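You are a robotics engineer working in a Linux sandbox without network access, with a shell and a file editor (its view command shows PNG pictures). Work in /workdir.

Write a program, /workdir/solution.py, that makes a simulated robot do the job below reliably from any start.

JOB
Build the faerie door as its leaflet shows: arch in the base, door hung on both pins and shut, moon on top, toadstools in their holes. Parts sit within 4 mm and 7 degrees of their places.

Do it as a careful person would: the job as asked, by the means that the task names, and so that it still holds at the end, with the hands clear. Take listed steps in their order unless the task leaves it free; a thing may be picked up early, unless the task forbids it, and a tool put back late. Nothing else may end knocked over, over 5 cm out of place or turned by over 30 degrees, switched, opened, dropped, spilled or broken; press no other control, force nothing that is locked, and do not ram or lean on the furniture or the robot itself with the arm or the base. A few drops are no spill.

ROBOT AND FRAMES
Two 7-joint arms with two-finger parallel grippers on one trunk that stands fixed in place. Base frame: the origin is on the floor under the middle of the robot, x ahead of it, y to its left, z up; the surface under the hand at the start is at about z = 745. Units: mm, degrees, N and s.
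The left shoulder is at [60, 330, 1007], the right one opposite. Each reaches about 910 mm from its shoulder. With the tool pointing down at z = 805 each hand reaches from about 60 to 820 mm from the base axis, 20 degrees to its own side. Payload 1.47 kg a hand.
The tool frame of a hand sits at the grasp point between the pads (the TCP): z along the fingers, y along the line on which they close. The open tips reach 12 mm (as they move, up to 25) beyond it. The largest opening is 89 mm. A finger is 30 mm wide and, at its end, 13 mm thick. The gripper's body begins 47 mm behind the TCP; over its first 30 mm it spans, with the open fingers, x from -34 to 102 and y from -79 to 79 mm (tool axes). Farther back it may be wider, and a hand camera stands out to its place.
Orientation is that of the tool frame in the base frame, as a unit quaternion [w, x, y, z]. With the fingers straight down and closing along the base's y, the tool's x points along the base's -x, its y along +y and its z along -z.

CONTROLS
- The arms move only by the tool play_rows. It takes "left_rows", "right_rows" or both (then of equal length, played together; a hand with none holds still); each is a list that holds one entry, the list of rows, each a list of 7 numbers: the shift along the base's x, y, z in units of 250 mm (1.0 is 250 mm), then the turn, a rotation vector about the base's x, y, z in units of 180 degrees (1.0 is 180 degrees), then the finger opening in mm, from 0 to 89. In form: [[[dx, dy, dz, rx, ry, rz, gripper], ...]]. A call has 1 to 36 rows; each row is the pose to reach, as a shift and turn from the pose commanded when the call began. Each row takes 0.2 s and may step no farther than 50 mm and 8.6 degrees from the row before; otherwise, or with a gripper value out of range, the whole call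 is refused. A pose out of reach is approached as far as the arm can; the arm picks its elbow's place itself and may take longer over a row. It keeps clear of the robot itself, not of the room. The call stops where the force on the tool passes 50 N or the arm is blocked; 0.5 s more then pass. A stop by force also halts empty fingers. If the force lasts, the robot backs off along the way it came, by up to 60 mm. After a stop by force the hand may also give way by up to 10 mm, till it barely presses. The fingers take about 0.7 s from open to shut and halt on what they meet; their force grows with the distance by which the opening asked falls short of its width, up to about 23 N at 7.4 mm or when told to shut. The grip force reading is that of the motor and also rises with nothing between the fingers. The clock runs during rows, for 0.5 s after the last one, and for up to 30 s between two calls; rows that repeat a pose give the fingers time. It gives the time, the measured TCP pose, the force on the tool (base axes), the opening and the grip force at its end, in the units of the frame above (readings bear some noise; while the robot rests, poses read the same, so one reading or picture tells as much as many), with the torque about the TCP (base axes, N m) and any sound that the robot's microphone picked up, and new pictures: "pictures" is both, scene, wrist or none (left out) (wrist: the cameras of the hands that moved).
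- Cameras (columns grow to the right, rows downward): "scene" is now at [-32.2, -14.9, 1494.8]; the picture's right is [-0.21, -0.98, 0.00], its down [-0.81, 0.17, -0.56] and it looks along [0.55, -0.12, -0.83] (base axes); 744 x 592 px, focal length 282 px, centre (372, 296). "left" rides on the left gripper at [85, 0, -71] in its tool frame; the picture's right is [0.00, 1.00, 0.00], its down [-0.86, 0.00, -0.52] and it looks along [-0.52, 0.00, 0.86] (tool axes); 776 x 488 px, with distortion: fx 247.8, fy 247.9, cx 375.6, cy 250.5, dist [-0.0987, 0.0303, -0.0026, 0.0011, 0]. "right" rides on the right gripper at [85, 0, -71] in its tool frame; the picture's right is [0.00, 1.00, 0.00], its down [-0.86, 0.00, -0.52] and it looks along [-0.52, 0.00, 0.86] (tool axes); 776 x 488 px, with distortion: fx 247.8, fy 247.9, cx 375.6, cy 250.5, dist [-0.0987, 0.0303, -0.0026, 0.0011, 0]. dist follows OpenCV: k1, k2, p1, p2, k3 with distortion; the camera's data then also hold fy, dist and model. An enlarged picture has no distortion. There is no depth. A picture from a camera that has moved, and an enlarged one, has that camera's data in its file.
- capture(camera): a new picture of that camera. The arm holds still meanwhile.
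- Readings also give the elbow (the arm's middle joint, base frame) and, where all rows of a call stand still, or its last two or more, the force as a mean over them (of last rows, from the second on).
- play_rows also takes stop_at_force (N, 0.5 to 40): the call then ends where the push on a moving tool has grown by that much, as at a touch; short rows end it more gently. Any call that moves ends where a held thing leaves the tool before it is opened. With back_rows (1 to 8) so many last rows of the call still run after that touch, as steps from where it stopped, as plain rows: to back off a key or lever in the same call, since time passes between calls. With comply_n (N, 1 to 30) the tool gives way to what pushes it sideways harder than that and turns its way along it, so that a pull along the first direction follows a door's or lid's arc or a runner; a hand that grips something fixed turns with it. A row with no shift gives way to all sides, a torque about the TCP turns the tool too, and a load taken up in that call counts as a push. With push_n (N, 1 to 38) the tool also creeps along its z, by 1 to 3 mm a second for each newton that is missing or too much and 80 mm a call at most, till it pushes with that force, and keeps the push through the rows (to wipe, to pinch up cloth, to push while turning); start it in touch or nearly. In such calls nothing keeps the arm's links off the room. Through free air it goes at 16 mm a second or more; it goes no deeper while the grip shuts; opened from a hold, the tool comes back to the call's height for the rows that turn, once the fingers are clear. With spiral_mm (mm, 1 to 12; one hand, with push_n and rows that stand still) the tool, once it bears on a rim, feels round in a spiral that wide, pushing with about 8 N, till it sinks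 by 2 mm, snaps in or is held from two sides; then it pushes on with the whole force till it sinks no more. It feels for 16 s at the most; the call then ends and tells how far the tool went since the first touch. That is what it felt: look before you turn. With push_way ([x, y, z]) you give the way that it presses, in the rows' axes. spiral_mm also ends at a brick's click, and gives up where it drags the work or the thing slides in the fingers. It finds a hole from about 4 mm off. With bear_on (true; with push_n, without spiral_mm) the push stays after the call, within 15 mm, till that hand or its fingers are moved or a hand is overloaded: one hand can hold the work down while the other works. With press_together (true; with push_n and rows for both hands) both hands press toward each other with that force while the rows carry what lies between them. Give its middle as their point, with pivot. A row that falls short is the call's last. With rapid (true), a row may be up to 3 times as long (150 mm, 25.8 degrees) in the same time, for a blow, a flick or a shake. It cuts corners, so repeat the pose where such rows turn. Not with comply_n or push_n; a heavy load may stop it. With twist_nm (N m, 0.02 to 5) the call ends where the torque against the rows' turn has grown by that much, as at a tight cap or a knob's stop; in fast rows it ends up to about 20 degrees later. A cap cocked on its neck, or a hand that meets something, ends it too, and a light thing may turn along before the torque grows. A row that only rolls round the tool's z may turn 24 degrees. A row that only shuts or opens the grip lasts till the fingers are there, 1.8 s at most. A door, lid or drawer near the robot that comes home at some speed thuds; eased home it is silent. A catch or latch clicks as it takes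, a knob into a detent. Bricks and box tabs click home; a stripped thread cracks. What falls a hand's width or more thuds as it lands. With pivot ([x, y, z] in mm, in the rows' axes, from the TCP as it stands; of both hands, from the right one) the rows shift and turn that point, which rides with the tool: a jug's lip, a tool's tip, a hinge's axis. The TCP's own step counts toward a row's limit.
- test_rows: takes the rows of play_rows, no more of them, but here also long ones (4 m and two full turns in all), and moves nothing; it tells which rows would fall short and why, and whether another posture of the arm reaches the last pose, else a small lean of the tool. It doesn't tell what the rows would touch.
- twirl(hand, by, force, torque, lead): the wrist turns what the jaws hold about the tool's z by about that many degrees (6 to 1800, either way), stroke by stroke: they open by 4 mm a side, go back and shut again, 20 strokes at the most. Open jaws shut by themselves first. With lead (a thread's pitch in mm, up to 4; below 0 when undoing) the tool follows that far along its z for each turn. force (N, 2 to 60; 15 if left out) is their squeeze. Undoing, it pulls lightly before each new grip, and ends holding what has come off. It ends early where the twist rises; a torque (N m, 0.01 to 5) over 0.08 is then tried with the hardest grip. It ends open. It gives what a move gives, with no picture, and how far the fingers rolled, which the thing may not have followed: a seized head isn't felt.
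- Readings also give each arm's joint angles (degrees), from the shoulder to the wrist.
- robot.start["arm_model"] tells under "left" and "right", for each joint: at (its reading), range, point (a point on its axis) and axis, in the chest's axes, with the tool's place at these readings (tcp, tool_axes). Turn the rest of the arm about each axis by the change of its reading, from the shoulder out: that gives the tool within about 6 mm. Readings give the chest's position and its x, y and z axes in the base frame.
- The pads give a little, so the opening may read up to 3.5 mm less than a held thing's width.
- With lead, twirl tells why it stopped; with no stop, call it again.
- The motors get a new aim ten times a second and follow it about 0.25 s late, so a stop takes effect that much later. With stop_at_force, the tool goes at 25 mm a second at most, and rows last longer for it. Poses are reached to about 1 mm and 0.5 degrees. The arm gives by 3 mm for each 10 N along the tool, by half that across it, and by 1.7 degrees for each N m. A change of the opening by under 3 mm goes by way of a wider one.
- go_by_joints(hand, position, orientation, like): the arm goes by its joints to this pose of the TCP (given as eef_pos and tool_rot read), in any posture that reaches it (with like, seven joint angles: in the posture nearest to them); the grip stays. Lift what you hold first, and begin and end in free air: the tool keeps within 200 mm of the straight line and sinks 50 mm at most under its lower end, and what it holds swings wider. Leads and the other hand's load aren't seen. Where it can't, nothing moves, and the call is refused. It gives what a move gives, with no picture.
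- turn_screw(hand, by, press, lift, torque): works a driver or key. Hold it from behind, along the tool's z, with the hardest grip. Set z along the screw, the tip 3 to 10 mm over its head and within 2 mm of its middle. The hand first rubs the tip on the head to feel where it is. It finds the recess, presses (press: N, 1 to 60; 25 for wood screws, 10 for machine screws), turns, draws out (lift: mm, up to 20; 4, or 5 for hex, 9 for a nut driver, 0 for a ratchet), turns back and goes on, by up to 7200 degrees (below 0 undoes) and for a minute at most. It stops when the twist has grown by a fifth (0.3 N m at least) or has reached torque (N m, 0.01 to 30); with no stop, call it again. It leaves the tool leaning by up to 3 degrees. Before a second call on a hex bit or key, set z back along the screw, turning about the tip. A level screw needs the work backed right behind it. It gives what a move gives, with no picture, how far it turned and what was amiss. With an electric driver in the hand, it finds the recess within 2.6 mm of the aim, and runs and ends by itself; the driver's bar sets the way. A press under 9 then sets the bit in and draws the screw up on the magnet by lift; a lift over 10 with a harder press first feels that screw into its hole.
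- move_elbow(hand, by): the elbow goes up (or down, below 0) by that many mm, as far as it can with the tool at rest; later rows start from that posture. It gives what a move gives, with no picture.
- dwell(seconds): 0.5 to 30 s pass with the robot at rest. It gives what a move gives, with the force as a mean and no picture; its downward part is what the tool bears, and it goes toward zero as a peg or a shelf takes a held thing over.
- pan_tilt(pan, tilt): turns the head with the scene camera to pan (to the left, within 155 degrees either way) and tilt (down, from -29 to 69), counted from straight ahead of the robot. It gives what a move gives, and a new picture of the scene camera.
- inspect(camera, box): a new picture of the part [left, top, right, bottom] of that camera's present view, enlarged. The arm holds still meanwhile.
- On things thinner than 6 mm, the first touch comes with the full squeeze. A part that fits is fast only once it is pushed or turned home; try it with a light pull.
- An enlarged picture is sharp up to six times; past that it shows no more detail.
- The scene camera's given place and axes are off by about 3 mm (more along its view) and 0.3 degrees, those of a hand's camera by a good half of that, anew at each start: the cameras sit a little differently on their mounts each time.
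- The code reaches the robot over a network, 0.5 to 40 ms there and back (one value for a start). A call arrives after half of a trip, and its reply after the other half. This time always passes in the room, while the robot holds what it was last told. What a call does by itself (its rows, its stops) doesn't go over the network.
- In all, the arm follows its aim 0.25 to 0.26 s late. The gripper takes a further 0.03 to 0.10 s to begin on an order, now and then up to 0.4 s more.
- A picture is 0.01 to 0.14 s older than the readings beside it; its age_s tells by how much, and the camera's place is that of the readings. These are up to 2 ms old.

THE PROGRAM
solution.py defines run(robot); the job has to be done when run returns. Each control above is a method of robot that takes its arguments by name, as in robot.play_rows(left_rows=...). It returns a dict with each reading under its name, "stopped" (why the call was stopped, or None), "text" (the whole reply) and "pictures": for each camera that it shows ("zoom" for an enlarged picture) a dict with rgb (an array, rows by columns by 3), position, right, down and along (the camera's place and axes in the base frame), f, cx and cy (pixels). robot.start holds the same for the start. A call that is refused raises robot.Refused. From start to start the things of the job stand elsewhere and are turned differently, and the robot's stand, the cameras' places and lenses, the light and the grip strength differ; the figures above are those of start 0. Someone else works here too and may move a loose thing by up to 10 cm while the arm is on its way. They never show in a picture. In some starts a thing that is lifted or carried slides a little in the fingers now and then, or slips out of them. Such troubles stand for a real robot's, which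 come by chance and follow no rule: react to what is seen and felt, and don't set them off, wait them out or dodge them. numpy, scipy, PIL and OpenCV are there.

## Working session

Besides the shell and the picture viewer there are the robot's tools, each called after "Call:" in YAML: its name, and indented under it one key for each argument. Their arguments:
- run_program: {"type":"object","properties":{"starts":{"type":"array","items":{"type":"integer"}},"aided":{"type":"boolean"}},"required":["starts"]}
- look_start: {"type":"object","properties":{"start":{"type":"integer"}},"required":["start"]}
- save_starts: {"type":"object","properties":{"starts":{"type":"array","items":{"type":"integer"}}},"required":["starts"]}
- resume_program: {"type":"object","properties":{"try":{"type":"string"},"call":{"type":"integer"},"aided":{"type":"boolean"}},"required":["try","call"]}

Start 0 reads:
clock: 0.0
left_eef_pos: [462.6, -14.7, 1056.7]
left_tool_rot: [0.0, 0.0, 1.0, 0.0]
left_wrist_force: [-0.6, -0.3, 0.4]
left_moment: [-0.03, 0.02, 0.01]
left_grip_width: 88.8
left_gripper_force: 0.1
left_joint angles: [25.6, 10.6, 16.9, 89.7, -3.1, 80.2, -137.3]
left_elbow: [147.3, 271.5, 1285.6]
right_eef_pos: [340.3, -454.5, 1109.8]
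right_tool_rot: [0.0, 0.0, 1.0, 0.0]
right_wrist_force: [-0.4, 0.4, 0.2]
right_moment: [-0.02, 0.01, 0.02]
right_grip_width: 89.0
right_gripper_force: 0.0
right_joint angles: [-63.5, -37.7, 25.9, 122.3, 15.5, 92.4, 138.1]
right_elbow: [17.4, -193.2, 1270.9]
chest position: [-0.1, 0.2, 1006.9]
chest axes: [[1.0, 0.0, 0.0], [0.0, 1.0, 0.0], [0.0, 0.0, 1.0]]
head pan, tilt: [-12.0, 55.7]
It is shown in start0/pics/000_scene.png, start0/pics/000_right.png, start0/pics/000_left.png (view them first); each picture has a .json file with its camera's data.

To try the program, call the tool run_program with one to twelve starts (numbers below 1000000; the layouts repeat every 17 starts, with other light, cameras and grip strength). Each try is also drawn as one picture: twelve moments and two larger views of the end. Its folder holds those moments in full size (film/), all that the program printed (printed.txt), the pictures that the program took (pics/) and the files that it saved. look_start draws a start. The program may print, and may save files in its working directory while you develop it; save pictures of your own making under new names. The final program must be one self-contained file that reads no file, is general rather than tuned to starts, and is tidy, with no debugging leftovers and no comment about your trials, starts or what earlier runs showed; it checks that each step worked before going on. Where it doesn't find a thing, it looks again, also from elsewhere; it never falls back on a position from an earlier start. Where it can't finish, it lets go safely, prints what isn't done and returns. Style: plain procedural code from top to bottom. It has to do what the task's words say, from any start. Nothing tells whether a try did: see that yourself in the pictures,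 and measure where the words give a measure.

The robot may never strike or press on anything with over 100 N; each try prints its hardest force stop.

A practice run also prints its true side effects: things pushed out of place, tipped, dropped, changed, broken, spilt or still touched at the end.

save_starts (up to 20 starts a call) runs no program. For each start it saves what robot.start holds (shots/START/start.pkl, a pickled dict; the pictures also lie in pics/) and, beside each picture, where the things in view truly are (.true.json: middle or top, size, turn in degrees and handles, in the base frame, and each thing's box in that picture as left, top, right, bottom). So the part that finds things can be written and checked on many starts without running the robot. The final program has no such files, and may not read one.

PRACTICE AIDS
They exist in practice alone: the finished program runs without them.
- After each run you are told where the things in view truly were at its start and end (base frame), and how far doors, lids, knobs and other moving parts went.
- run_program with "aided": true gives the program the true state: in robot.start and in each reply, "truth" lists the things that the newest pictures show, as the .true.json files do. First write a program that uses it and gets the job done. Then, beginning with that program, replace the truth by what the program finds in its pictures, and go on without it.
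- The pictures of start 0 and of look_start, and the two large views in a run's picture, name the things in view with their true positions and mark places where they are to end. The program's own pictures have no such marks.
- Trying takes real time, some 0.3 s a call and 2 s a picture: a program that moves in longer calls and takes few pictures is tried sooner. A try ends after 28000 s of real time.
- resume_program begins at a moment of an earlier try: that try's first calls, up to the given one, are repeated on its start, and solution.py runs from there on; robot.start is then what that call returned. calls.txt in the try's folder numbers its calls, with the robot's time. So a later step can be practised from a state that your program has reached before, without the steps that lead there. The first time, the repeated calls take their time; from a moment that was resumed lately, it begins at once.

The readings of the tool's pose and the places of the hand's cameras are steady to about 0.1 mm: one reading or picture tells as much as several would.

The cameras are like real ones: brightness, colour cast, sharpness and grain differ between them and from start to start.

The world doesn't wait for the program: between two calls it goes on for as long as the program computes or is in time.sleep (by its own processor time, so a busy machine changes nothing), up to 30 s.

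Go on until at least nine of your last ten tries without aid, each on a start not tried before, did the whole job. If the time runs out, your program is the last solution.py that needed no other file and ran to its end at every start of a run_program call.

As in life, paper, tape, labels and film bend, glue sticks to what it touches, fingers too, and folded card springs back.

```bash
cd /workdir; ls -laR . | head -50; nproc; free -g; python3 -c "import numpy, scipy, cv2, PIL; print(numpy.__version__, scipy.__version__, cv2.__version__, PIL.__version__)"; python3 --version; cat start0/pics/*.json
```

```text
.:
total 16
drwxr-xr-x  4 agent agent 4096 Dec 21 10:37 .
drwxr-xr-x 22 root  root  4096 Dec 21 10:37 ..
drwxr-xr-x  2 agent agent 4096 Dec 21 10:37 pics
drwxr-xr-x  3 agent agent 4096 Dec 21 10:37 start0

./pics:
total 8
drwxr-xr-x 2 agent agent 4096 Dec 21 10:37 .
drwxr-xr-x 4 agent agent 4096 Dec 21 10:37 ..

./start0:
total 12
drwxr-xr-x 3 agent agent 4096 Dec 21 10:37 .
drwxr-xr-x 4 agent agent 4096 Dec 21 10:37 ..
drwxr-xr-x 2 agent agent 4096 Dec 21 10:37 pics

./start0/pics:
total 1424
drwxr-xr-x 2 agent agent   4096 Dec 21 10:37 .
drwxr-xr-x 3 agent agent   4096 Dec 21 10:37 ..
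-rw-r--r-- 1 agent agent    273 Jan  1  1970 000_left.json
-rw-r--r-- 1 agent agent 449438 Jan  1  1970 000_left.png
-rw-r--r-- 1 agent agent    273 Jan  1  1970 000_right.json
-rw-r--r-- 1 agent agent 442944 Jan  1  1970 000_right.png
-rw-r--r-- 1 agent agent    195 Jan  1  1970 000_scene.json
-rw-r--r-- 1 agent agent 540222 Jan  1  1970 000_scene.png
2
               total        used        free      shared  buff/cache   available
Mem:               3           0           3           0           0           3
Swap:              0           0           0
2.3.5 1.16.1 4.12.0 12.3.0
Python 3.13.15
{"position": [377.3, -15.2, 1127.4], "right": [0.0011, 1.0, 0.0001], "down": [0.8559, -0.0011, 0.5171], "along": [0.5171, -0.0005, -0.8559], "f": 247.8, "cx": 375.6, "cy": 250.5, "fy": 247.9, "dist": [-0.0987, 0.0303, -0.0026, 0.0011, 0], "model": "radial", "age_s": 0.121}{"position": [254.2, -454.2, 1180.8], "right": [0.001, 1.0, 0.0001], "down": [0.8559, -0.0009, 0.5171], "along": [0.5171, -0.0004, -0.8559], "f": 247.8, "cx": 375.6, "cy": 250.5, "fy": 247.9, "dist": [-0.0987, 0.0303, -0.0026, 0.0011, 0], "model": "radial", "age_s": 0.118}{"position": [-32.2, -14.9, 1494.8], "right": [-0.208, -0.9781, 0.0], "down": [-0.808, 0.1718, -0.5635], "along": [0.5512, -0.1172, -0.8261], "f": 282.2, "cx": 372.0, "cy": 296.0, "age_s": 0.135}
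```

View /workdir/start0/pics/000_scene.png

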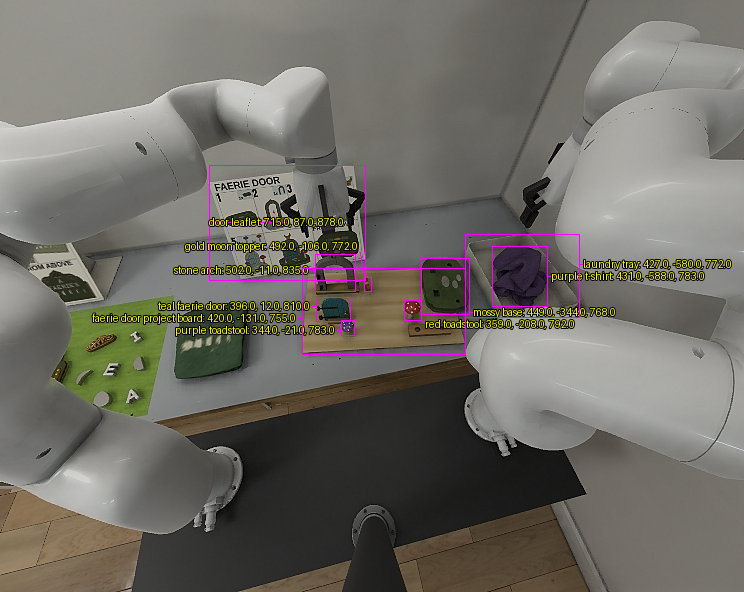

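View /workdir/start0/pics/000_right.png

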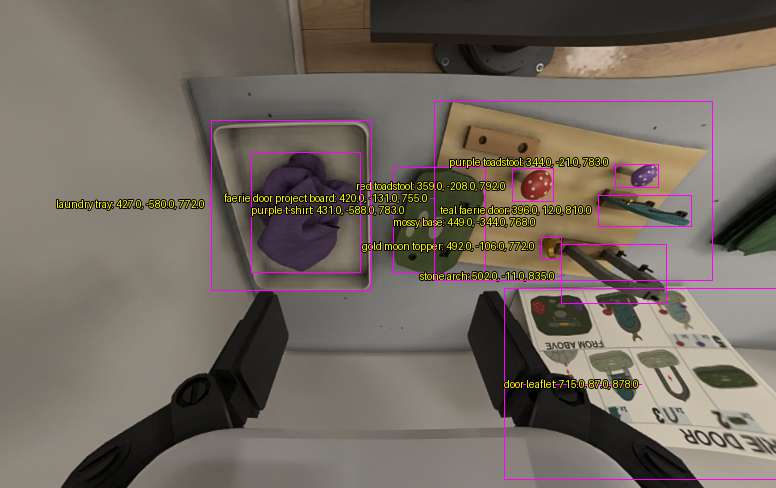

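View /workdir/start0/pics/000_left.png

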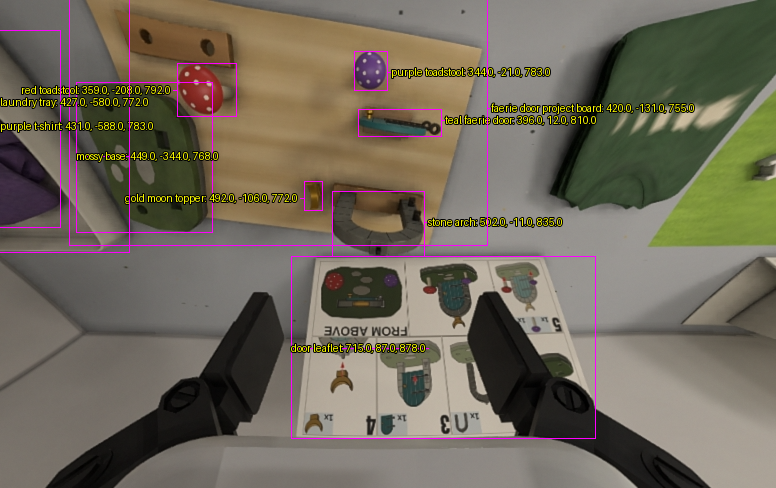

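Call:
save_starts:
  starts: [0,1,2,3,4,5,6,7,8,9,10,11,12,13,14,15,16]

```text
shots/0: start.pkl, pics/000_scene.true.json, pics/000_right.true.json, pics/000_left.true.json
shots/1: start.pkl, pics/000_scene.true.json, pics/000_right.true.json, pics/000_left.true.json
shots/2: start.pkl, pics/000_scene.true.json, pics/000_right.true.json, pics/000_left.true.json
shots/3: start.pkl, pics/000_scene.true.json, pics/000_right.true.json, pics/000_left.true.json
shots/4: start.pkl, pics/000_scene.true.json, pics/000_right.true.json, pics/000_left.true.json
shots/5: start.pkl, pics/000_scene.true.json, pics/000_right.true.json, pics/000_left.true.json
shots/6: start.pkl, pics/000_scene.true.json, pics/000_right.true.json, pics/000_left.true.json
shots/7: start.pkl, pics/000_scene.true.json, pics/000_right.true.json, pics/000_left.true.json
shots/8: start.pkl, pics/000_scene.true.json, pics/000_right.true.json, pics/000_left.true.json
shots/9: start.pkl, pics/000_scene.true.json, pics/000_right.true.json, pics/000_left.true.json
shots/10: start.pkl, pics/000_scene.true.json, pics/000_right.true.json, pics/000_left.true.json
shots/11: start.pkl, pics/000_scene.true.json, pics/000_right.true.json, pics/000_left.true.json
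shots/12: start.pkl, pics/000_scene.true.json, pics/000_right.true.json, pics/000_left.true.json
shots/13: start.pkl, pics/000_scene.true.json, pics/000_right.true.json, pics/000_left.true.json
shots/14: start.pkl, pics/000_scene.true.json, pics/000_right.true.json, pics/000_left.true.json
shots/15: start.pkl, pics/000_scene.true.json, pics/000_right.true.json, pics/000_left.true.json
shots/16: start.pkl, pics/000_scene.true.json, pics/000_right.true.json, pics/000_left.true.json
```

```bash
cd /workdir; ls -R shots/0; cat shots/0/pics/000_scene.true.json; echo; python3 -c "
import pickle
d=pickle.load(open('shots/0/start.pkl','rb'))
for k,v in d.items():
    if k=='pictures':
        for c,p in v.items():
            print(c,{kk:(vv.shape if kk=='rgb' else vv) for kk,vv in p.items()})
    else: print(k,repr(v))
"
```

```text
shots/0:
pics
start.pkl

shots/0/pics:
000_left.json
000_left.png
000_left.true.json
000_right.json
000_right.png
000_right.true.json
000_scene.json
000_scene.png
000_scene.true.json
{"time_s": 0.0, "things": [{"name": "mossy base", "centre": [449.0, -344.0, 768.0], "size": [201.0, 135.0, 28.0], "yaw": -12.0, "tilt": 0, "foot_top_z": [754.0, 782.0], "box": [421, 258, 469, 314]}, {"name": "stone arch", "centre": [502.0, -11.0, 835.0], "size": [112.0, 29.0, 162.0], "yaw": -98.0, "tilt": 0, "foot_top_z": [754.0, 916.0], "box": [315, 254, 355, 291]}, {"name": "teal faerie door", "centre": [396.0, 12.0, 810.0], "size": [90.0, 16.0, 113.0], "yaw": -98.0, "tilt": 0, "foot_top_z": [754.0, 867.0], "box": [316, 297, 350, 321]}, {"name": "gold moon topper", "centre": [492.0, -106.0, 772.0], "size": [40.0, 14.0, 36.0], "yaw": -176.0, "tilt": 0, "foot_top_z": [754.0, 790.0], "box": [364, 277, 371, 291]}, {"name": "red toadstool", "centre": [359.0, -208.0, 792.0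], "size": [48.0, 48.0, 76.0], "yaw": 141.0, "tilt": 0, "foot_top_z": [754.0, 830.0], "box": [404, 300, 421, 320]}, {"name": "purple toadstool", "centre": [344.0, -21.0, 783.0], "size": [36.0, 36.0, 58.0], "yaw": -62.0, "tilt": 0, "foot_top_z": [754.0, 812.0], "box": [341, 320, 354, 335]}, {"name": "faerie door project board", "centre": [420.0, -131.0, 755.0], "size": [460.0, 280.0, 21.0], "yaw": -98.0, "tilt": 0, "foot_top_z": [745.0, 766.0], "box": [302, 268, 465, 354]}, {"name": "door leaflet", "centre": [715.0, 87.0, 878.0], "size": [420.0, 193.0, 265.0], "yaw": -90.0, "tilt": 0, "foot_top_z": [745.0, 1010.0], "box": [209, 165, 365, 280]}, {"name": "purple t-shirt", "centre": [431.0, -588.0, 783.0], "corners": [[324.0, -570.0, 753.0], [393.0, -677.0, 752.0], [532.0, -591.0, 789.0], [393.0, -484.0, 753.0]], "top_z": 855.0, "box": [492, 246, 547, 306]}, {"name": "laundry tray", "centre": [427.0, -580.0, 772.0], "size": [230.0, 300.0, 55.0], "yaw": -90.0, "tilt": 0, "foot_top_z": [745.0, 800.0], "box": [465, 234, 579, 317]}]}
stopped None
text 'clock: 0.0\nleft_eef_pos: [462.6, -14.7, 1056.7]\nleft_tool_rot: [0.0, 0.0, 1.0, 0.0]\nleft_wrist_force: [-0.6, -0.3, 0.4]\nleft_moment: [-0.03, 0.02, 0.01]\nleft_grip_width: 88.8\nleft_gripper_force: 0.1\nleft_joint angles: [25.6, 10.6, 16.9, 89.7, -3.1, 80.2, -137.3]\nleft_elbow: [147.3, 271.5, 1285.6]\nright_eef_pos: [340.3, -454.5, 1109.8]\nright_tool_rot: [0.0, 0.0, 1.0, 0.0]\nright_wrist_force: [-0.4, 0.4, 0.2]\nright_moment: [-0.02, 0.01, 0.02]\nright_grip_width: 89.0\nright_gripper_force: 0.0\nright_joint angles: [-63.5, -37.7, 25.9, 122.3, 15.5, 92.4, 138.1]\nright_elbow: [17.4, -193.2, 1270.9]\nchest position: [-0.1, 0.2, 1006.9]\nchest axes: [[1.0, 0.0, 0.0], [0.0, 1.0, 0.0], [0.0, 0.0, 1.0]]\nhead pan, tilt: [-12.0, 55.7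]'
clock 0.0
left_eef_pos [462.6, -14.7, 1056.7]
left_tool_rot [0.0, 0.0, 1.0, 0.0]
left_wrist_force [-0.6, -0.3, 0.4]
left_moment [-0.03, 0.02, 0.01]
left_grip_width 88.8
left_gripper_force 0.1
left_joint angles [25.6, 10.6, 16.9, 89.7, -3.1, 80.2, -137.3]
left_elbow [147.3, 271.5, 1285.6]
right_eef_pos [340.3, -454.5, 1109.8]
right_tool_rot [0.0, 0.0, 1.0, 0.0]
right_wrist_force [-0.4, 0.4, 0.2]
right_moment [-0.02, 0.01, 0.02]
right_grip_width 89.0
right_gripper_force 0.0
right_joint angles [-63.5, -37.7, 25.9, 122.3, 15.5, 92.4, 138.1]
right_elbow [17.4, -193.2, 1270.9]
chest position [-0.1, 0.2, 1006.9]
chest axes [[1.0, 0.0, 0.0], [0.0, 1.0, 0.0], [0.0, 0.0, 1.0]]
head pan, tilt [-12.0, 55.7]
scene {'position': array([ -32.2,  -14.9, 1494.8]), 'right': array([-0.208 , -0.9781,  0.    ]), 'down': array([-0.808 ,  0.1718, -0.5635]), 'along': array([ 0.5512, -0.1172, -0.8261]), 'f': 282.2, 'cx': 372.0, 'cy': 296.0, 'age_s': 0.135, 'rgb': (592, 744, 3)}
right {'position': array([ 254.2, -454.2, 1180.8]), 'right': array([1.e-03, 1.e+00, 1.e-04]), 'down': array([ 0.8559, -0.0009,  0.5171]), 'along': array([ 5.171e-01, -4.000e-04, -8.559e-01]), 'f': 247.8, 'cx': 375.6, 'cy': 250.5, 'fy': 247.9, 'dist': array([-0.0987,  0.0303, -0.0026,  0.0011,  0.    ]), 'model': 'radial', 'age_s': 0.118, 'rgb': (488, 776, 3)}
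left {'position': array([ 377.3,  -15.2, 1127.4]), 'right': array([1.1e-03, 1.0e+00, 1.0e-04]), 'down': array([ 0.8559, -0.0011,  0.5171]), 'along': array([ 5.171e-01, -5.000e-04, -8.559e-01]), 'f': 247.8, 'cx': 375.6, 'cy': 250.5, 'fy': 247.9, 'dist': array([-0.0987,  0.0303, -0.0026,  0.0011,  0.    ]), 'model': 'radial', 'age_s': 0.121, 'rgb': (488, 776, 3)}
arm_model {'left': {'at': [25.57, 10.56, 16.91, 89.7, -3.1, 80.21, -137.26], 'range': [[-175.0, 175.0], [-116.0, 118.0], [-175.0, 175.0], [-3.0, 181.0], [-175.0, 175.0], [-95.0, 178.0], [-175.0, 175.0]], 'point': [[60.0, 330.0, 0.0], [60.0, 330.0, 0.0], [108.4, 306.8, 288.0], [146.4, 271.7, 278.8], [406.8, 36.8, 296.8], [406.8, 36.8, 296.8], [462.6, -14.8, 199.8]], 'axis': [[0.0, 0.0, -1.0], [0.4316, 0.902, 0.0], [-0.1653, 0.0791, -0.9831], [0.671, 0.7396, -0.0533], [-0.7237, 0.6688, 0.1702], [0.6787, 0.7344, 0.0], [0.0, -0.0001, 1.0]], 'slides': [False, False, False, False, False, False, False], 'tcp': [462.6, -14.8, 50.0], 'tool_axes': [[-1.0, 0.0, 0.0], [0.0, 1.0, 0.0001], [0.0, 0.0001, -1.0]]}, 'right': {'at': [-63.52, -37.68, 25.87, 122.33, 15.48, 92.38, 138.14], 'range': [[-175.0, 175.0], [-116.0, 118.0], [-175.0, 175.0], [-3.0, 181.0], [-175.0, 175.0], [-95.0, 178.0], [-175.0, 175.0]], 'point': [[60.0, -330.0, 0.0], [60.0, -330.0, 0.0], [-19.9, -169.7, 231.9], [17.3, -193.0, 260.8], [283.7, -403.8, 349.6], [283.7, -403.8, 349.6], [340.3, -454.6, 252.6]], 'axis': [[0.0, 0.0, 1.0], [0.8951, 0.446, 0.0], [-0.2726, 0.547, 0.7915], [0.6514, 0.7104, -0.2667], [0.7441, -0.6667, 0.0415], [0.6673, 0.7448, 0.0], [-0.0001, 0.0001, -1.0]], 'slides': [False, False, False, False, False, False, False], 'tcp': [340.3, -454.5, 102.8], 'tool_axes': [[-1.0, 0.0, 0.0001], [0.0, 1.0, 0.0001], [-0.0001, 0.0001, -1.0]]}}
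```

```bash
cd /workdir; cat > /tmp/lay.py <<'E'
import json,pickle,glob
import numpy as np
for s in range(17):
    th={}
    for c in ['scene','left','right']:
        for t in json.load(open(f'shots/{s}/pics/000_{c}.true.json'))['things']:
            th[t['name']]=t
    d=pickle.load(open(f'shots/{s}/start.pkl','rb'))
    print('---',s,d['left_eef_pos'],d['right_eef_pos'],d['head pan, tilt'],d['chest position'],d['left_tool_rot'])
    for n,t in th.items():
        print('  ',n,t.get('centre'),t.get('size'),t.get('yaw'),t.get('tilt'),t.get('foot_top_z'), {k:v for k,v in t.items() if k not in ('name','centre','size','yaw','tilt','foot_top_z','box','corners','top_z')})
E
python3 /tmp/lay.py
python3 -c "
from PIL import Image
W=Image.new('RGB',(744*3,592*2))
for k in range(3):
  for i in range(6):
    s=k*6+i
    if s>16: continue
    W.paste(Image.open(f'shots/{s}/pics/000_scene.png'),(744*(i%3),592*(i//3)))
  W.save(f'/tmp/m{k}.png')
"
```

```text
--- 0 [462.6, -14.7, 1056.7] [340.3, -454.5, 1109.8] [-12.0, 55.7] [-0.1, 0.2, 1006.9] [0.0, 0.0, 1.0, 0.0]
   mossy base [449.0, -344.0, 768.0] [201.0, 135.0, 28.0] -12.0 0 [754.0, 782.0] {}
   stone arch [502.0, -11.0, 835.0] [112.0, 29.0, 162.0] -98.0 0 [754.0, 916.0] {}
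   teal faerie door [396.0, 12.0, 810.0] [90.0, 16.0, 113.0] -98.0 0 [754.0, 867.0] {}
   gold moon topper [492.0, -106.0, 772.0] [40.0, 14.0, 36.0] -176.0 0 [754.0, 790.0] {}
   red toadstool [359.0, -208.0, 792.0] [48.0, 48.0, 76.0] 141.0 0 [754.0, 830.0] {}
   purple toadstool [344.0, -21.0, 783.0] [36.0, 36.0, 58.0] -62.0 0 [754.0, 812.0] {}
   faerie door project board [420.0, -131.0, 755.0] [460.0, 280.0, 21.0] -98.0 0 [745.0, 766.0] {}
   door leaflet [715.0, 87.0, 878.0] [420.0, 193.0, 265.0] -90.0 0 [745.0, 1010.0] {}
   purple t-shirt [431.0, -588.0, 783.0] None None None None {}
   laundry tray [427.0, -580.0, 772.0] [230.0, 300.0, 55.0] -90.0 0 [745.0, 800.0] {}
--- 1 [366.9, 137.1, 1082.3] [443.3, -133.2, 1029.0] [-9.5, 59.4] [-0.0, -0.0, 1007.1] [0.0, 0.0, 1.0, 0.0]
   mossy base [437.0, -92.0, 768.0] [201.0, 135.0, 28.0] -81.0 0 [754.0, 782.0] {}
   stone arch [490.0, 109.0, 835.0] [112.0, 29.0, 162.0] -90.0 0 [754.0, 916.0] {}
   teal faerie door [382.0, 118.0, 810.0] [90.0, 16.0, 113.0] -90.0 0 [754.0, 867.0] {}
   gold moon topper [247.0, -91.0, 763.0] [40.0, 14.0, 36.0] 95.0 0 [745.0, 781.0] {}
   red toadstool [327.0, 129.0, 792.0] [48.0, 48.0, 76.0] -171.0 0 [754.0, 830.0] {}
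   purple toadstool [434.0, -266.0, 774.0] [36.0, 36.0, 58.0] -134.0 0 [745.0, 803.0] {}
   faerie door project board [426.0, -20.0, 755.0] [460.0, 280.0, 21.0] -90.0 0 [745.0, 766.0] {}
   purple t-shirt [431.0, -488.0, 783.0] None None None None {}
   laundry tray [427.0, -480.0, 772.0] [230.0, 300.0, 55.0] -90.0 0 [745.0, 800.0] {}
   folded green t-shirt [407.0, 455.0, 776.0] [189.0, 229.0, 21.0] -89.0 0 [766.0, 787.0] {}
--- 2 [517.4, -3.3, 1016.3] [401.7, -527.7, 1086.9] [-16.4, 54.0] [-0.0, -0.0, 1006.9] [0.0, 0.0, 1.0, 0.0]
   mossy base [494.0, -282.0, 768.0] [201.0, 135.0, 28.0] -96.0 0 [754.0, 782.0] {}
   stone arch [539.0, -56.0, 835.0] [112.0, 29.0, 162.0] -96.0 0 [754.0, 916.0] {}
   teal faerie door [432.0, -36.0, 810.0] [90.0, 16.0, 113.0] -96.0 0 [754.0, 867.0] {}
   gold moon topper [594.0, -32.0, 772.0] [40.0, 14.0, 36.0] 75.0 0 [754.0, 790.0] {}
   red toadstool [315.0, -289.0, 792.0] [48.0, 48.0, 76.0] 171.0 0 [754.0, 830.0] {}
   purple toadstool [614.0, -152.0, 774.0] [36.0, 36.0, 58.0] -153.0 0 [745.0, 803.0] {}
   faerie door project board [461.0, -178.0, 755.0] [460.0, 280.0, 21.0] -96.0 0 [745.0, 766.0] {}
   door leaflet [786.0, 27.0, 878.0] [420.0, 193.0, 265.0] -93.0 0 [745.0, 1010.0] {}
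   purple t-shirt [481.0, -638.0, 783.0] None None None None {}
   laundry tray [477.0, -630.0, 772.0] [230.0, 300.0, 55.0] -90.0 0 [745.0, 800.0] {}
   folded green t-shirt [467.0, 309.0, 755.0] [189.0, 229.0, 21.0] -91.0 0 [743.0, 767.0] {}
--- 3 [383.2, 80.8, 1108.5] [489.0, -329.1, 1001.4] [2.6, 59.4] [0.1, 0.1, 1006.9] [0.0, 0.0, 1.0, 0.0]
   mossy base [504.0, -144.0, 768.0] [201.0, 135.0, 28.0] 127.0 0 [754.0, 782.0] {}
   stone arch [486.0, 98.0, 835.0] [112.0, 29.0, 162.0] -90.0 0 [754.0, 916.0] {}
   teal faerie door [378.0, 105.0, 810.0] [90.0, 16.0, 113.0] -90.0 0 [754.0, 867.0] {}
   gold moon topper [235.0, -71.0, 763.0] [40.0, 14.0, 36.0] 49.0 0 [745.0, 781.0] {}
   red toadstool [326.0, -48.0, 792.0] [48.0, 48.0, 76.0] 18.0 0 [754.0, 830.0] {}
   purple toadstool [311.0, 36.0, 783.0] [36.0, 36.0, 58.0] 171.0 0 [754.0, 812.0] {}
   purple t-shirt [431.0, -538.0, 783.0] None None None None {}
   laundry tray [427.0, -530.0, 772.0] [230.0, 300.0, 55.0] -90.0 0 [745.0, 800.0] {}
   faerie door project board [424.0, -32.0, 755.0] [460.0, 280.0, 21.0] -90.0 0 [745.0, 766.0] {}
--- 4 [378.6, 99.5, 1095.5] [404.0, -225.9, 1031.3] [-4.0, 56.8] [-0.0, 0.1, 1006.9] [0.0, 0.0, 1.0, 0.0]
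   mossy base [560.0, -49.0, 768.0] [201.0, 135.0, 28.0] -9.0 0 [754.0, 782.0] {}
   stone arch [531.0, 184.0, 835.0] [112.0, 29.0, 162.0] -90.0 0 [754.0, 916.0] {}
   teal faerie door [423.0, 192.0, 810.0] [90.0, 16.0, 113.0] -90.0 0 [754.0, 867.0] {}
   gold moon topper [463.0, 115.0, 772.0] [40.0, 14.0, 36.0] -39.0 0 [754.0, 790.0] {}
   red toadstool [462.0, -211.0, 783.0] [48.0, 48.0, 76.0] -55.0 0 [745.0, 821.0] {}
   purple toadstool [292.0, -29.0, 774.0] [36.0, 36.0, 58.0] -140.0 0 [745.0, 803.0] {}
   purple t-shirt [481.0, -438.0, 783.0] None None None None {}
   laundry tray [477.0, -430.0, 772.0] [230.0, 300.0, 55.0] -90.0 0 [745.0, 800.0] {}
   faerie door project board [468.0, 54.0, 755.0] [460.0, 280.0, 21.0] -90.0 0 [745.0, 766.0] {}
--- 5 [386.5, 63.1, 1062.0] [482.6, -365.3, 1005.8] [-10.2, 58.7] [-0.1, 0.0, 1007.0] [0.001, 0.0, 1.0, -0.001]
   mossy base [509.0, -199.0, 768.0] [201.0, 135.0, 28.0] -44.0 0 [754.0, 782.0] {}
   stone arch [489.0, 83.0, 835.0] [112.0, 29.0, 162.0] -90.0 0 [754.0, 916.0] {}
   teal faerie door [380.0, 91.0, 810.0] [90.0, 16.0, 113.0] -90.0 0 [754.0, 867.0] {}
   gold moon topper [338.0, -303.0, 752.0] [40.0, 14.0, 36.0] -138.0 93 [743.0, 760.0] {}
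   red toadstool [261.0, 58.0, 783.0] [48.0, 48.0, 76.0] -77.0 0 [745.0, 821.0] {}
   purple toadstool [442.0, -33.0, 783.0] [36.0, 36.0, 58.0] -170.0 0 [754.0, 812.0] {}
   purple t-shirt [431.0, -538.0, 783.0] None None None None {}
   laundry tray [427.0, -530.0, 772.0] [230.0, 300.0, 55.0] -90.0 0 [745.0, 800.0] {}
   faerie door project board [424.0, -47.0, 755.0] [460.0, 280.0, 21.0] -90.0 0 [745.0, 766.0] {}
   door leaflet [693.0, 227.0, 878.0] [420.0, 193.0, 265.0] -88.0 0 [745.0, 1010.0] {}
   folded green t-shirt [407.0, 405.0, 776.0] [189.0, 229.0, 21.0] -89.0 0 [766.0, 787.0] {}
--- 6 [387.4, 55.7, 1081.7] [376.1, -269.8, 1097.6] [-16.1, 51.8] [0.0, -0.1, 1007.0] [0.0, 0.0, 1.0, 0.0]
   mossy base [626.0, -206.0, 768.0] [201.0, 135.0, 28.0] -68.0 0 [754.0, 782.0] {}
   stone arch [580.0, 40.0, 835.0] [112.0, 29.0, 162.0] -90.0 0 [754.0, 916.0] {}
   teal faerie door [472.0, 48.0, 810.0] [90.0, 16.0, 113.0] -90.0 0 [754.0, 867.0] {}
   gold moon topper [341.0, -272.0, 760.0] [40.0, 14.0, 36.0] -156.0 66 [735.0, 786.0] {}
   red toadstool [379.0, -313.0, 766.0] [48.0, 48.0, 76.0] -175.0 66 [724.0, 809.0] {}
   purple toadstool [338.0, -204.0, 774.0] [36.0, 36.0, 58.0] 13.0 0 [745.0, 803.0] {}
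   faerie door project board [517.0, -90.0, 755.0] [460.0, 280.0, 21.0] -90.0 0 [745.0, 766.0] {}
   folded green t-shirt [507.0, 356.0, 776.0] [189.0, 229.0, 21.0] -89.0 0 [766.0, 787.0] {}
--- 7 [411.2, 212.0, 1030.7] [353.4, -168.6, 1093.5] [6.8, 53.6] [0.1, 0.1, 1007.0] [0.0, 0.0, 1.0, 0.0]
   mossy base [614.0, -78.0, 768.0] [201.0, 135.0, 28.0] 91.0 0 [754.0, 782.0] {}
   stone arch [581.0, 140.0, 835.0] [112.0, 29.0, 162.0] -90.0 0 [754.0, 916.0] {}
   teal faerie door [472.0, 148.0, 810.0] [90.0, 16.0, 113.0] -90.0 0 [754.0, 867.0] {}
   gold moon topper [346.0, 111.0, 763.0] [40.0, 14.0, 36.0] -75.0 0 [745.0, 781.0] {}
   red toadstool [479.0, 57.0, 792.0] [48.0, 48.0, 76.0] 70.0 0 [754.0, 830.0] {}
   purple toadstool [378.0, -123.0, 783.0] [36.0, 36.0, 58.0] -103.0 0 [754.0, 812.0] {}
   faerie door project board [517.0, 10.0, 755.0] [460.0, 280.0, 21.0] -90.0 0 [745.0, 766.0] {}
   folded green t-shirt [517.0, 459.0, 755.0] [189.0, 229.0, 21.0] -91.0 0 [743.0, 767.0] {}
--- 8 [387.6, 55.9, 1079.8] [390.7, -381.9, 1108.6] [-20.7, 55.6] [0.0, 0.0, 1006.9] [0.0, 0.0, 1.0, 0.0]
   mossy base [490.0, -262.0, 768.0] [201.0, 135.0, 28.0] -97.0 0 [754.0, 782.0] {}
   stone arch [521.0, 8.0, 835.0] [112.0, 29.0, 162.0] -90.0 0 [754.0, 916.0] {}
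   teal faerie door [413.0, 15.0, 810.0] [90.0, 16.0, 113.0] -90.0 0 [754.0, 867.0] {}
   gold moon topper [633.0, -166.0, 763.0] [40.0, 14.0, 36.0] 58.0 0 [745.0, 781.0] {}
   red toadstool [638.0, -81.0, 783.0] [48.0, 48.0, 76.0] 9.0 0 [745.0, 821.0] {}
   purple toadstool [372.0, -399.0, 774.0] [36.0, 36.0, 58.0] -138.0 0 [745.0, 803.0] {}
   faerie door project board [459.0, -123.0, 755.0] [460.0, 280.0, 21.0] -90.0 0 [745.0, 766.0] {}
   folded green t-shirt [467.0, 309.0, 755.0] [189.0, 229.0, 21.0] -91.0 0 [743.0, 767.0] {}
   purple t-shirt [481.0, -638.0, 783.0] None None None None {}
   laundry tray [477.0, -630.0, 772.0] [230.0, 300.0, 55.0] -90.0 0 [745.0, 800.0] {}
--- 9 [406.6, 221.0, 1034.1] [436.7, -153.4, 1007.7] [-0.2, 54.0] [-0.0, 0.0, 1006.9] [0.0, 0.0, 1.0, 0.0]
   mossy base [633.0, -77.0, 768.0] [201.0, 135.0, 28.0] -22.0 0 [754.0, 782.0] {}
   stone arch [582.0, 199.0, 835.0] [112.0, 29.0, 162.0] -90.0 0 [754.0, 916.0] {}
   teal faerie door [473.0, 207.0, 810.0] [90.0, 16.0, 113.0] -90.0 0 [754.0, 867.0] {}
   gold moon topper [343.0, 49.0, 763.0] [40.0, 14.0, 36.0] 48.0 0 [745.0, 781.0] {}
   red toadstool [444.0, 106.0, 792.0] [48.0, 48.0, 76.0] 72.0 0 [754.0, 830.0] {}
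   purple toadstool [353.0, -148.0, 774.0] [36.0, 36.0, 58.0] -32.0 0 [745.0, 803.0] {}
   faerie door project board [519.0, 69.0, 755.0] [460.0, 280.0, 21.0] -90.0 0 [745.0, 766.0] {}
   purple t-shirt [531.0, -438.0, 783.0] None None None None {}
   laundry tray [527.0, -430.0, 772.0] [230.0, 300.0, 55.0] -90.0 0 [745.0, 800.0] {}
   folded green t-shirt [517.0, 510.0, 755.0] [189.0, 229.0, 21.0] -91.0 0 [743.0, 767.0] {}
   door leaflet [807.0, 267.0, 878.0] [420.0, 193.0, 265.0] -96.0 0 [745.0, 1010.0] {}
--- 10 [389.1, 43.9, 1063.2] [484.2, -394.6, 1049.4] [-15.5, 54.5] [0.1, -0.2, 1007.0] [0.0, 0.0, 1.0, 0.0]
   mossy base [571.0, -259.0, 768.0] [201.0, 135.0, 28.0] -26.0 0 [754.0, 782.0] {}
   stone arch [531.0, 40.0, 835.0] [112.0, 29.0, 162.0] -90.0 0 [754.0, 916.0] {}
   teal faerie door [422.0, 48.0, 810.0] [90.0, 16.0, 113.0] -90.0 0 [754.0, 867.0] {}
   gold moon topper [442.0, -49.0, 772.0] [40.0, 14.0, 36.0] 76.0 0 [754.0, 790.0] {}
   red toadstool [307.0, -134.0, 783.0] [48.0, 48.0, 76.0] -164.0 0 [745.0, 821.0] {}
   purple toadstool [391.0, -312.0, 783.0] [36.0, 36.0, 58.0] -21.0 0 [754.0, 812.0] {}
   purple t-shirt [481.0, -588.0, 783.0] None None None None {}
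   laundry tray [477.0, -580.0, 772.0] [230.0, 300.0, 55.0] -90.0 0 [745.0, 800.0] {}
   faerie door project board [467.0, -90.0, 755.0] [460.0, 280.0, 21.0] -90.0 0 [745.0, 766.0] {}
   folded green t-shirt [467.0, 359.0, 755.0] [189.0, 229.0, 21.0] -91.0 0 [743.0, 767.0] {}
--- 11 [366.6, 137.5, 1099.8] [390.5, -248.3, 1080.8] [-4.8, 57.5] [-0.0, -0.2, 1006.9] [0.0, 0.0, 1.0, 0.0]
   mossy base [480.0, -65.0, 768.0] [201.0, 135.0, 28.0] -134.0 0 [754.0, 782.0] {}
   stone arch [484.0, 213.0, 835.0] [112.0, 29.0, 162.0] -92.0 0 [754.0, 916.0] {}
   teal faerie door [376.0, 225.0, 810.0] [90.0, 16.0, 113.0] -92.0 0 [754.0, 867.0] {}
   gold moon topper [307.0, 163.0, 772.0] [40.0, 14.0, 36.0] -128.0 0 [754.0, 790.0] {}
   red toadstool [322.0, -233.0, 783.0] [48.0, 48.0, 76.0] 139.0 0 [745.0, 821.0] {}
   purple toadstool [408.0, 138.0, 783.0] [36.0, 36.0, 58.0] 166.0 0 [754.0, 812.0] {}
   purple t-shirt [431.0, -438.0, 783.0] None None None None {}
   faerie door project board [416.0, 85.0, 755.0] [460.0, 280.0, 21.0] -92.0 0 [745.0, 766.0] {}
   laundry tray [427.0, -430.0, 772.0] [230.0, 300.0, 55.0] -90.0 0 [745.0, 800.0] {}
--- 12 [389.5, -40.4, 1088.1] [430.9, -495.7, 1042.0] [-15.1, 53.3] [-0.0, -0.0, 1007.2] [0.0, 0.0, 1.0, 0.0]
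   mossy base [506.0, -314.0, 768.0] [201.0, 135.0, 28.0] -147.0 0 [754.0, 782.0] {}
   stone arch [594.0, 11.0, 835.0] [112.0, 29.0, 162.0] -97.0 0 [754.0, 916.0] {}
   teal faerie door [487.0, 33.0, 810.0] [90.0, 16.0, 113.0] -97.0 0 [754.0, 867.0] {}
   gold moon topper [496.0, -68.0, 772.0] [40.0, 14.0, 36.0] -113.0 0 [754.0, 790.0] {}
   red toadstool [346.0, -216.0, 783.0] [48.0, 48.0, 76.0] 123.0 0 [745.0, 821.0] {}
   purple toadstool [378.0, -92.0, 783.0] [36.0, 36.0, 58.0] 131.0 0 [754.0, 812.0] {}
   purple t-shirt [531.0, -588.0, 783.0] None None None None {}
   laundry tray [527.0, -580.0, 772.0] [230.0, 300.0, 55.0] -90.0 0 [745.0, 800.0] {}
   faerie door project board [514.0, -110.0, 755.0] [460.0, 280.0, 21.0] -97.0 0 [745.0, 766.0] {}
--- 13 [453.9, 90.3, 1018.2] [394.4, -241.7, 1071.0] [-10.7, 57.7] [-0.1, -0.1, 1007.1] [0.0, 0.0, 1.0, 0.0]
   mossy base [481.0, -158.0, 768.0] [201.0, 135.0, 28.0] 161.0 0 [754.0, 782.0] {}
   stone arch [513.0, 103.0, 835.0] [112.0, 29.0, 162.0] -94.0 0 [754.0, 916.0] {}
   teal faerie door [405.0, 119.0, 810.0] [90.0, 16.0, 113.0] -94.0 0 [754.0, 867.0] {}
   gold moon topper [620.0, 96.0, 763.0] [40.0, 14.0, 36.0] -90.0 0 [745.0, 781.0] {}
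   red toadstool [305.0, -9.0, 792.0] [48.0, 48.0, 76.0] -121.0 0 [754.0, 830.0] {}
   purple toadstool [365.0, -344.0, 774.0] [36.0, 36.0, 58.0] -115.0 0 [745.0, 803.0] {}
   faerie door project board [440.0, -22.0, 755.0] [460.0, 280.0, 21.0] -94.0 0 [745.0, 766.0] {}
   door leaflet [770.0, 159.0, 878.0] [420.0, 193.0, 265.0] -97.0 0 [745.0, 1010.0] {}
   folded green t-shirt [467.0, 410.0, 755.0] [189.0, 229.0, 21.0] -91.0 0 [743.0, 767.0] {}
   purple t-shirt [481.0, -538.0, 783.0] None None None None {}
   laundry tray [477.0, -530.0, 772.0] [230.0, 300.0, 55.0] -90.0 0 [745.0, 800.0] {}
--- 14 [381.2, 89.2, 1081.2] [380.7, -262.4, 1103.1] [-9.6, 57.6] [0.0, 0.1, 1007.1] [0.0, 0.0, 1.0, 0.0]
   mossy base [544.0, -176.0, 768.0] [201.0, 135.0, 28.0] -7.0 0 [754.0, 782.0] {}
   stone arch [480.0, 90.0, 835.0] [112.0, 29.0, 162.0] -90.0 0 [754.0, 916.0] {}
   teal faerie door [372.0, 98.0, 810.0] [90.0, 16.0, 113.0] -90.0 0 [754.0, 867.0] {}
   gold moon topper [251.0, -76.0, 763.0] [40.0, 14.0, 36.0] 58.0 0 [745.0, 781.0] {}
   red toadstool [503.0, -50.0, 792.0] [48.0, 48.0, 76.0] -34.0 0 [754.0, 830.0] {}
   purple toadstool [390.0, 16.0, 783.0] [36.0, 36.0, 58.0] 121.0 0 [754.0, 812.0] {}
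   faerie door project board [417.0, -40.0, 755.0] [460.0, 280.0, 21.0] -90.0 0 [745.0, 766.0] {}
   purple t-shirt [431.0, -538.0, 783.0] None None None None {}
   door leaflet [732.0, 179.0, 878.0] [420.0, 193.0, 265.0] -86.0 0 [745.0, 1010.0] {}
   folded green t-shirt [407.0, 405.0, 776.0] [189.0, 229.0, 21.0] -89.0 0 [766.0, 787.0] {}
   laundry tray [427.0, -530.0, 772.0] [230.0, 300.0, 55.0] -90.0 0 [745.0, 800.0] {}
--- 15 [416.0, 202.8, 1013.0] [444.1, -129.8, 999.9] [2.9, 58.6] [0.0, -0.0, 1007.0] [0.0, 0.0, 1.0, 0.0]
   mossy base [489.0, -66.0, 768.0] [201.0, 135.0, 28.0] -154.0 0 [754.0, 782.0] {}
   stone arch [488.0, 109.0, 835.0] [112.0, 29.0, 162.0] -91.0 0 [754.0, 916.0] {}
   teal faerie door [380.0, 118.0, 810.0] [90.0, 16.0, 113.0] -91.0 0 [754.0, 867.0] {}
   gold moon topper [262.0, 51.0, 763.0] [40.0, 14.0, 36.0] 141.0 0 [745.0, 781.0] {}
   red toadstool [604.0, 148.0, 762.0] [48.0, 48.0, 76.0] 98.0 74 [719.0, 805.0] {}
   purple toadstool [234.0, -173.0, 774.0] [36.0, 36.0, 58.0] -16.0 0 [745.0, 803.0] {}
   faerie door project board [422.0, -20.0, 755.0] [460.0, 280.0, 21.0] -91.0 0 [745.0, 766.0] {}
   folded green t-shirt [417.0, 460.0, 755.0] [189.0, 229.0, 21.0] -91.0 0 [743.0, 767.0] {}
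   door leaflet [738.0, 209.0, 878.0] [420.0, 193.0, 265.0] -89.0 0 [745.0, 1010.0] {}
   purple t-shirt [431.0, -488.0, 783.0] None None None None {}
   laundry tray [427.0, -480.0, 772.0] [230.0, 300.0, 55.0] -90.0 0 [745.0, 800.0] {}
--- 16 [428.7, 174.1, 1029.3] [405.6, -222.9, 1085.8] [-8.1, 58.0] [-0.1, 0.1, 1006.8] [0.0, 0.0, 1.0, 0.0]
   mossy base [511.0, -66.0, 768.0] [201.0, 135.0, 28.0] -172.0 0 [754.0, 782.0] {}
   stone arch [478.0, 102.0, 835.0] [112.0, 29.0, 162.0] -90.0 0 [754.0, 916.0] {}
   teal faerie door [370.0, 111.0, 810.0] [90.0, 16.0, 113.0] -90.0 0 [754.0, 867.0] {}
   gold moon topper [345.0, -332.0, 763.0] [40.0, 14.0, 36.0] -19.0 0 [745.0, 781.0] {}
   red toadstool [302.0, -32.0, 792.0] [48.0, 48.0, 76.0] 170.0 0 [754.0, 830.0] {}
   purple toadstool [236.0, -282.0, 774.0] [36.0, 36.0, 58.0] 96.0 0 [745.0, 803.0] {}
   folded green t-shirt [417.0, 410.0, 755.0] [189.0, 229.0, 21.0] -91.0 0 [743.0, 767.0] {}
   faerie door project board [414.0, -27.0, 755.0] [460.0, 280.0, 21.0] -90.0 0 [745.0, 766.0] {}
   door leaflet [745.0, 173.0, 878.0] [420.0, 193.0, 265.0] -90.0 0 [745.0, 1010.0] {}
   purple t-shirt [431.0, -538.0, 783.0] None None None None {}
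```

View /tmp/m0.png

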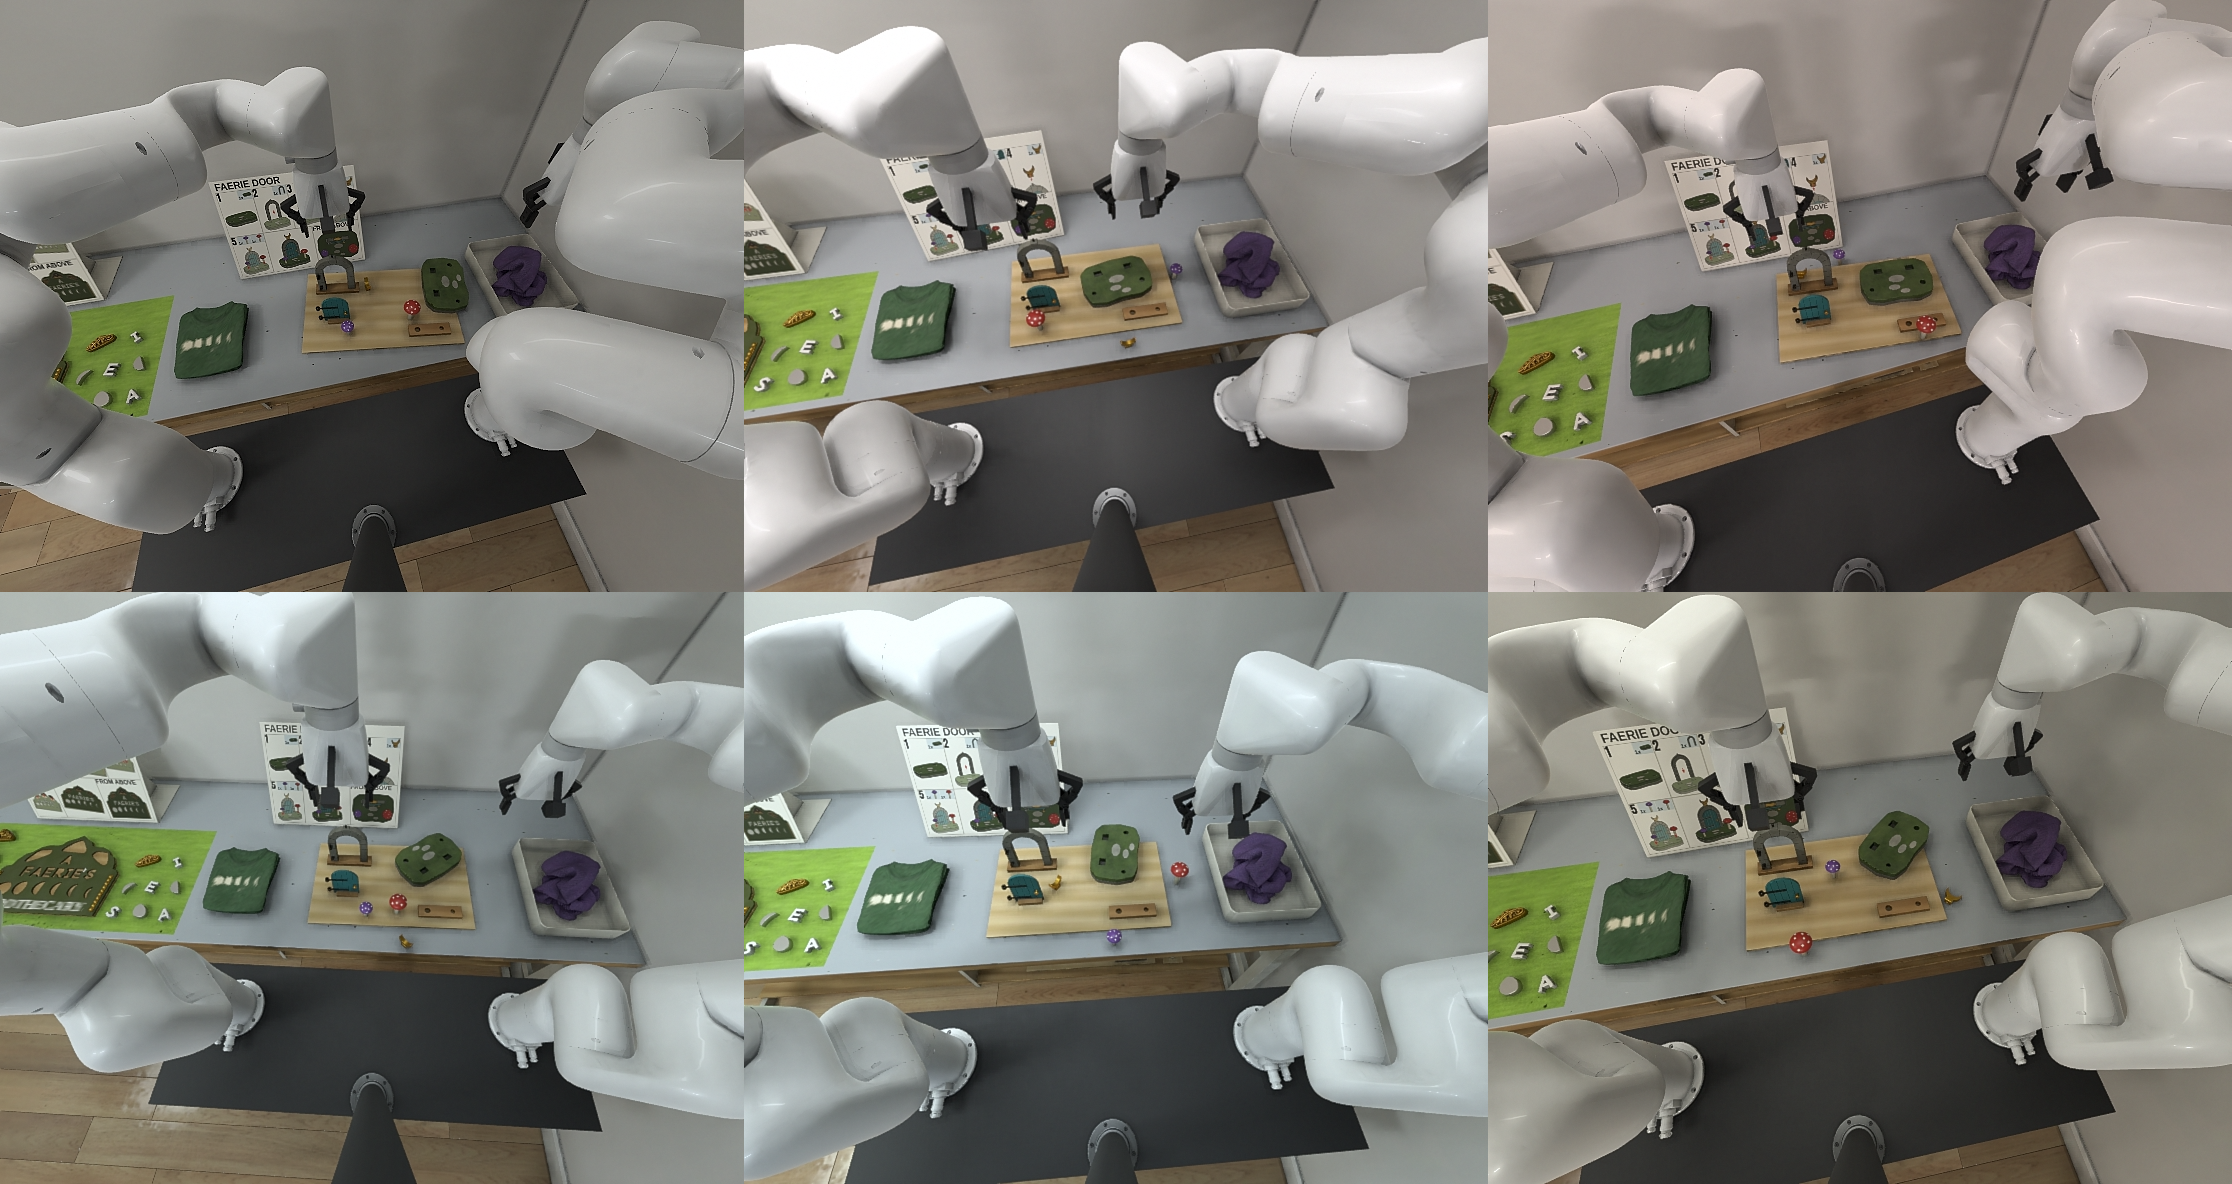

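```bash
cd /workdir; python3 -c "
from PIL import Image
import json
W=Image.new('RGB',(600*3,420*4))
for i,s in enumerate(range(5,17)):
    t=[t for t in json.load(open(f'shots/{s}/pics/000_scene.true.json'))['things'] if 'board' in t['name']][0]
    b=t['box'];cx=(b[0]+b[2])//2;cy=(b[1]+b[3])//2
    W.paste(Image.open(f'shots/{s}/pics/000_scene.png').crop((cx-130,cy-100,cx+130,cy+82)).resize((600,420),Image.LANCZOS),(600*(i%3),420*(i//3)))
W.save(f'/tmp/m.png')
"
```

```text
(no output)
```

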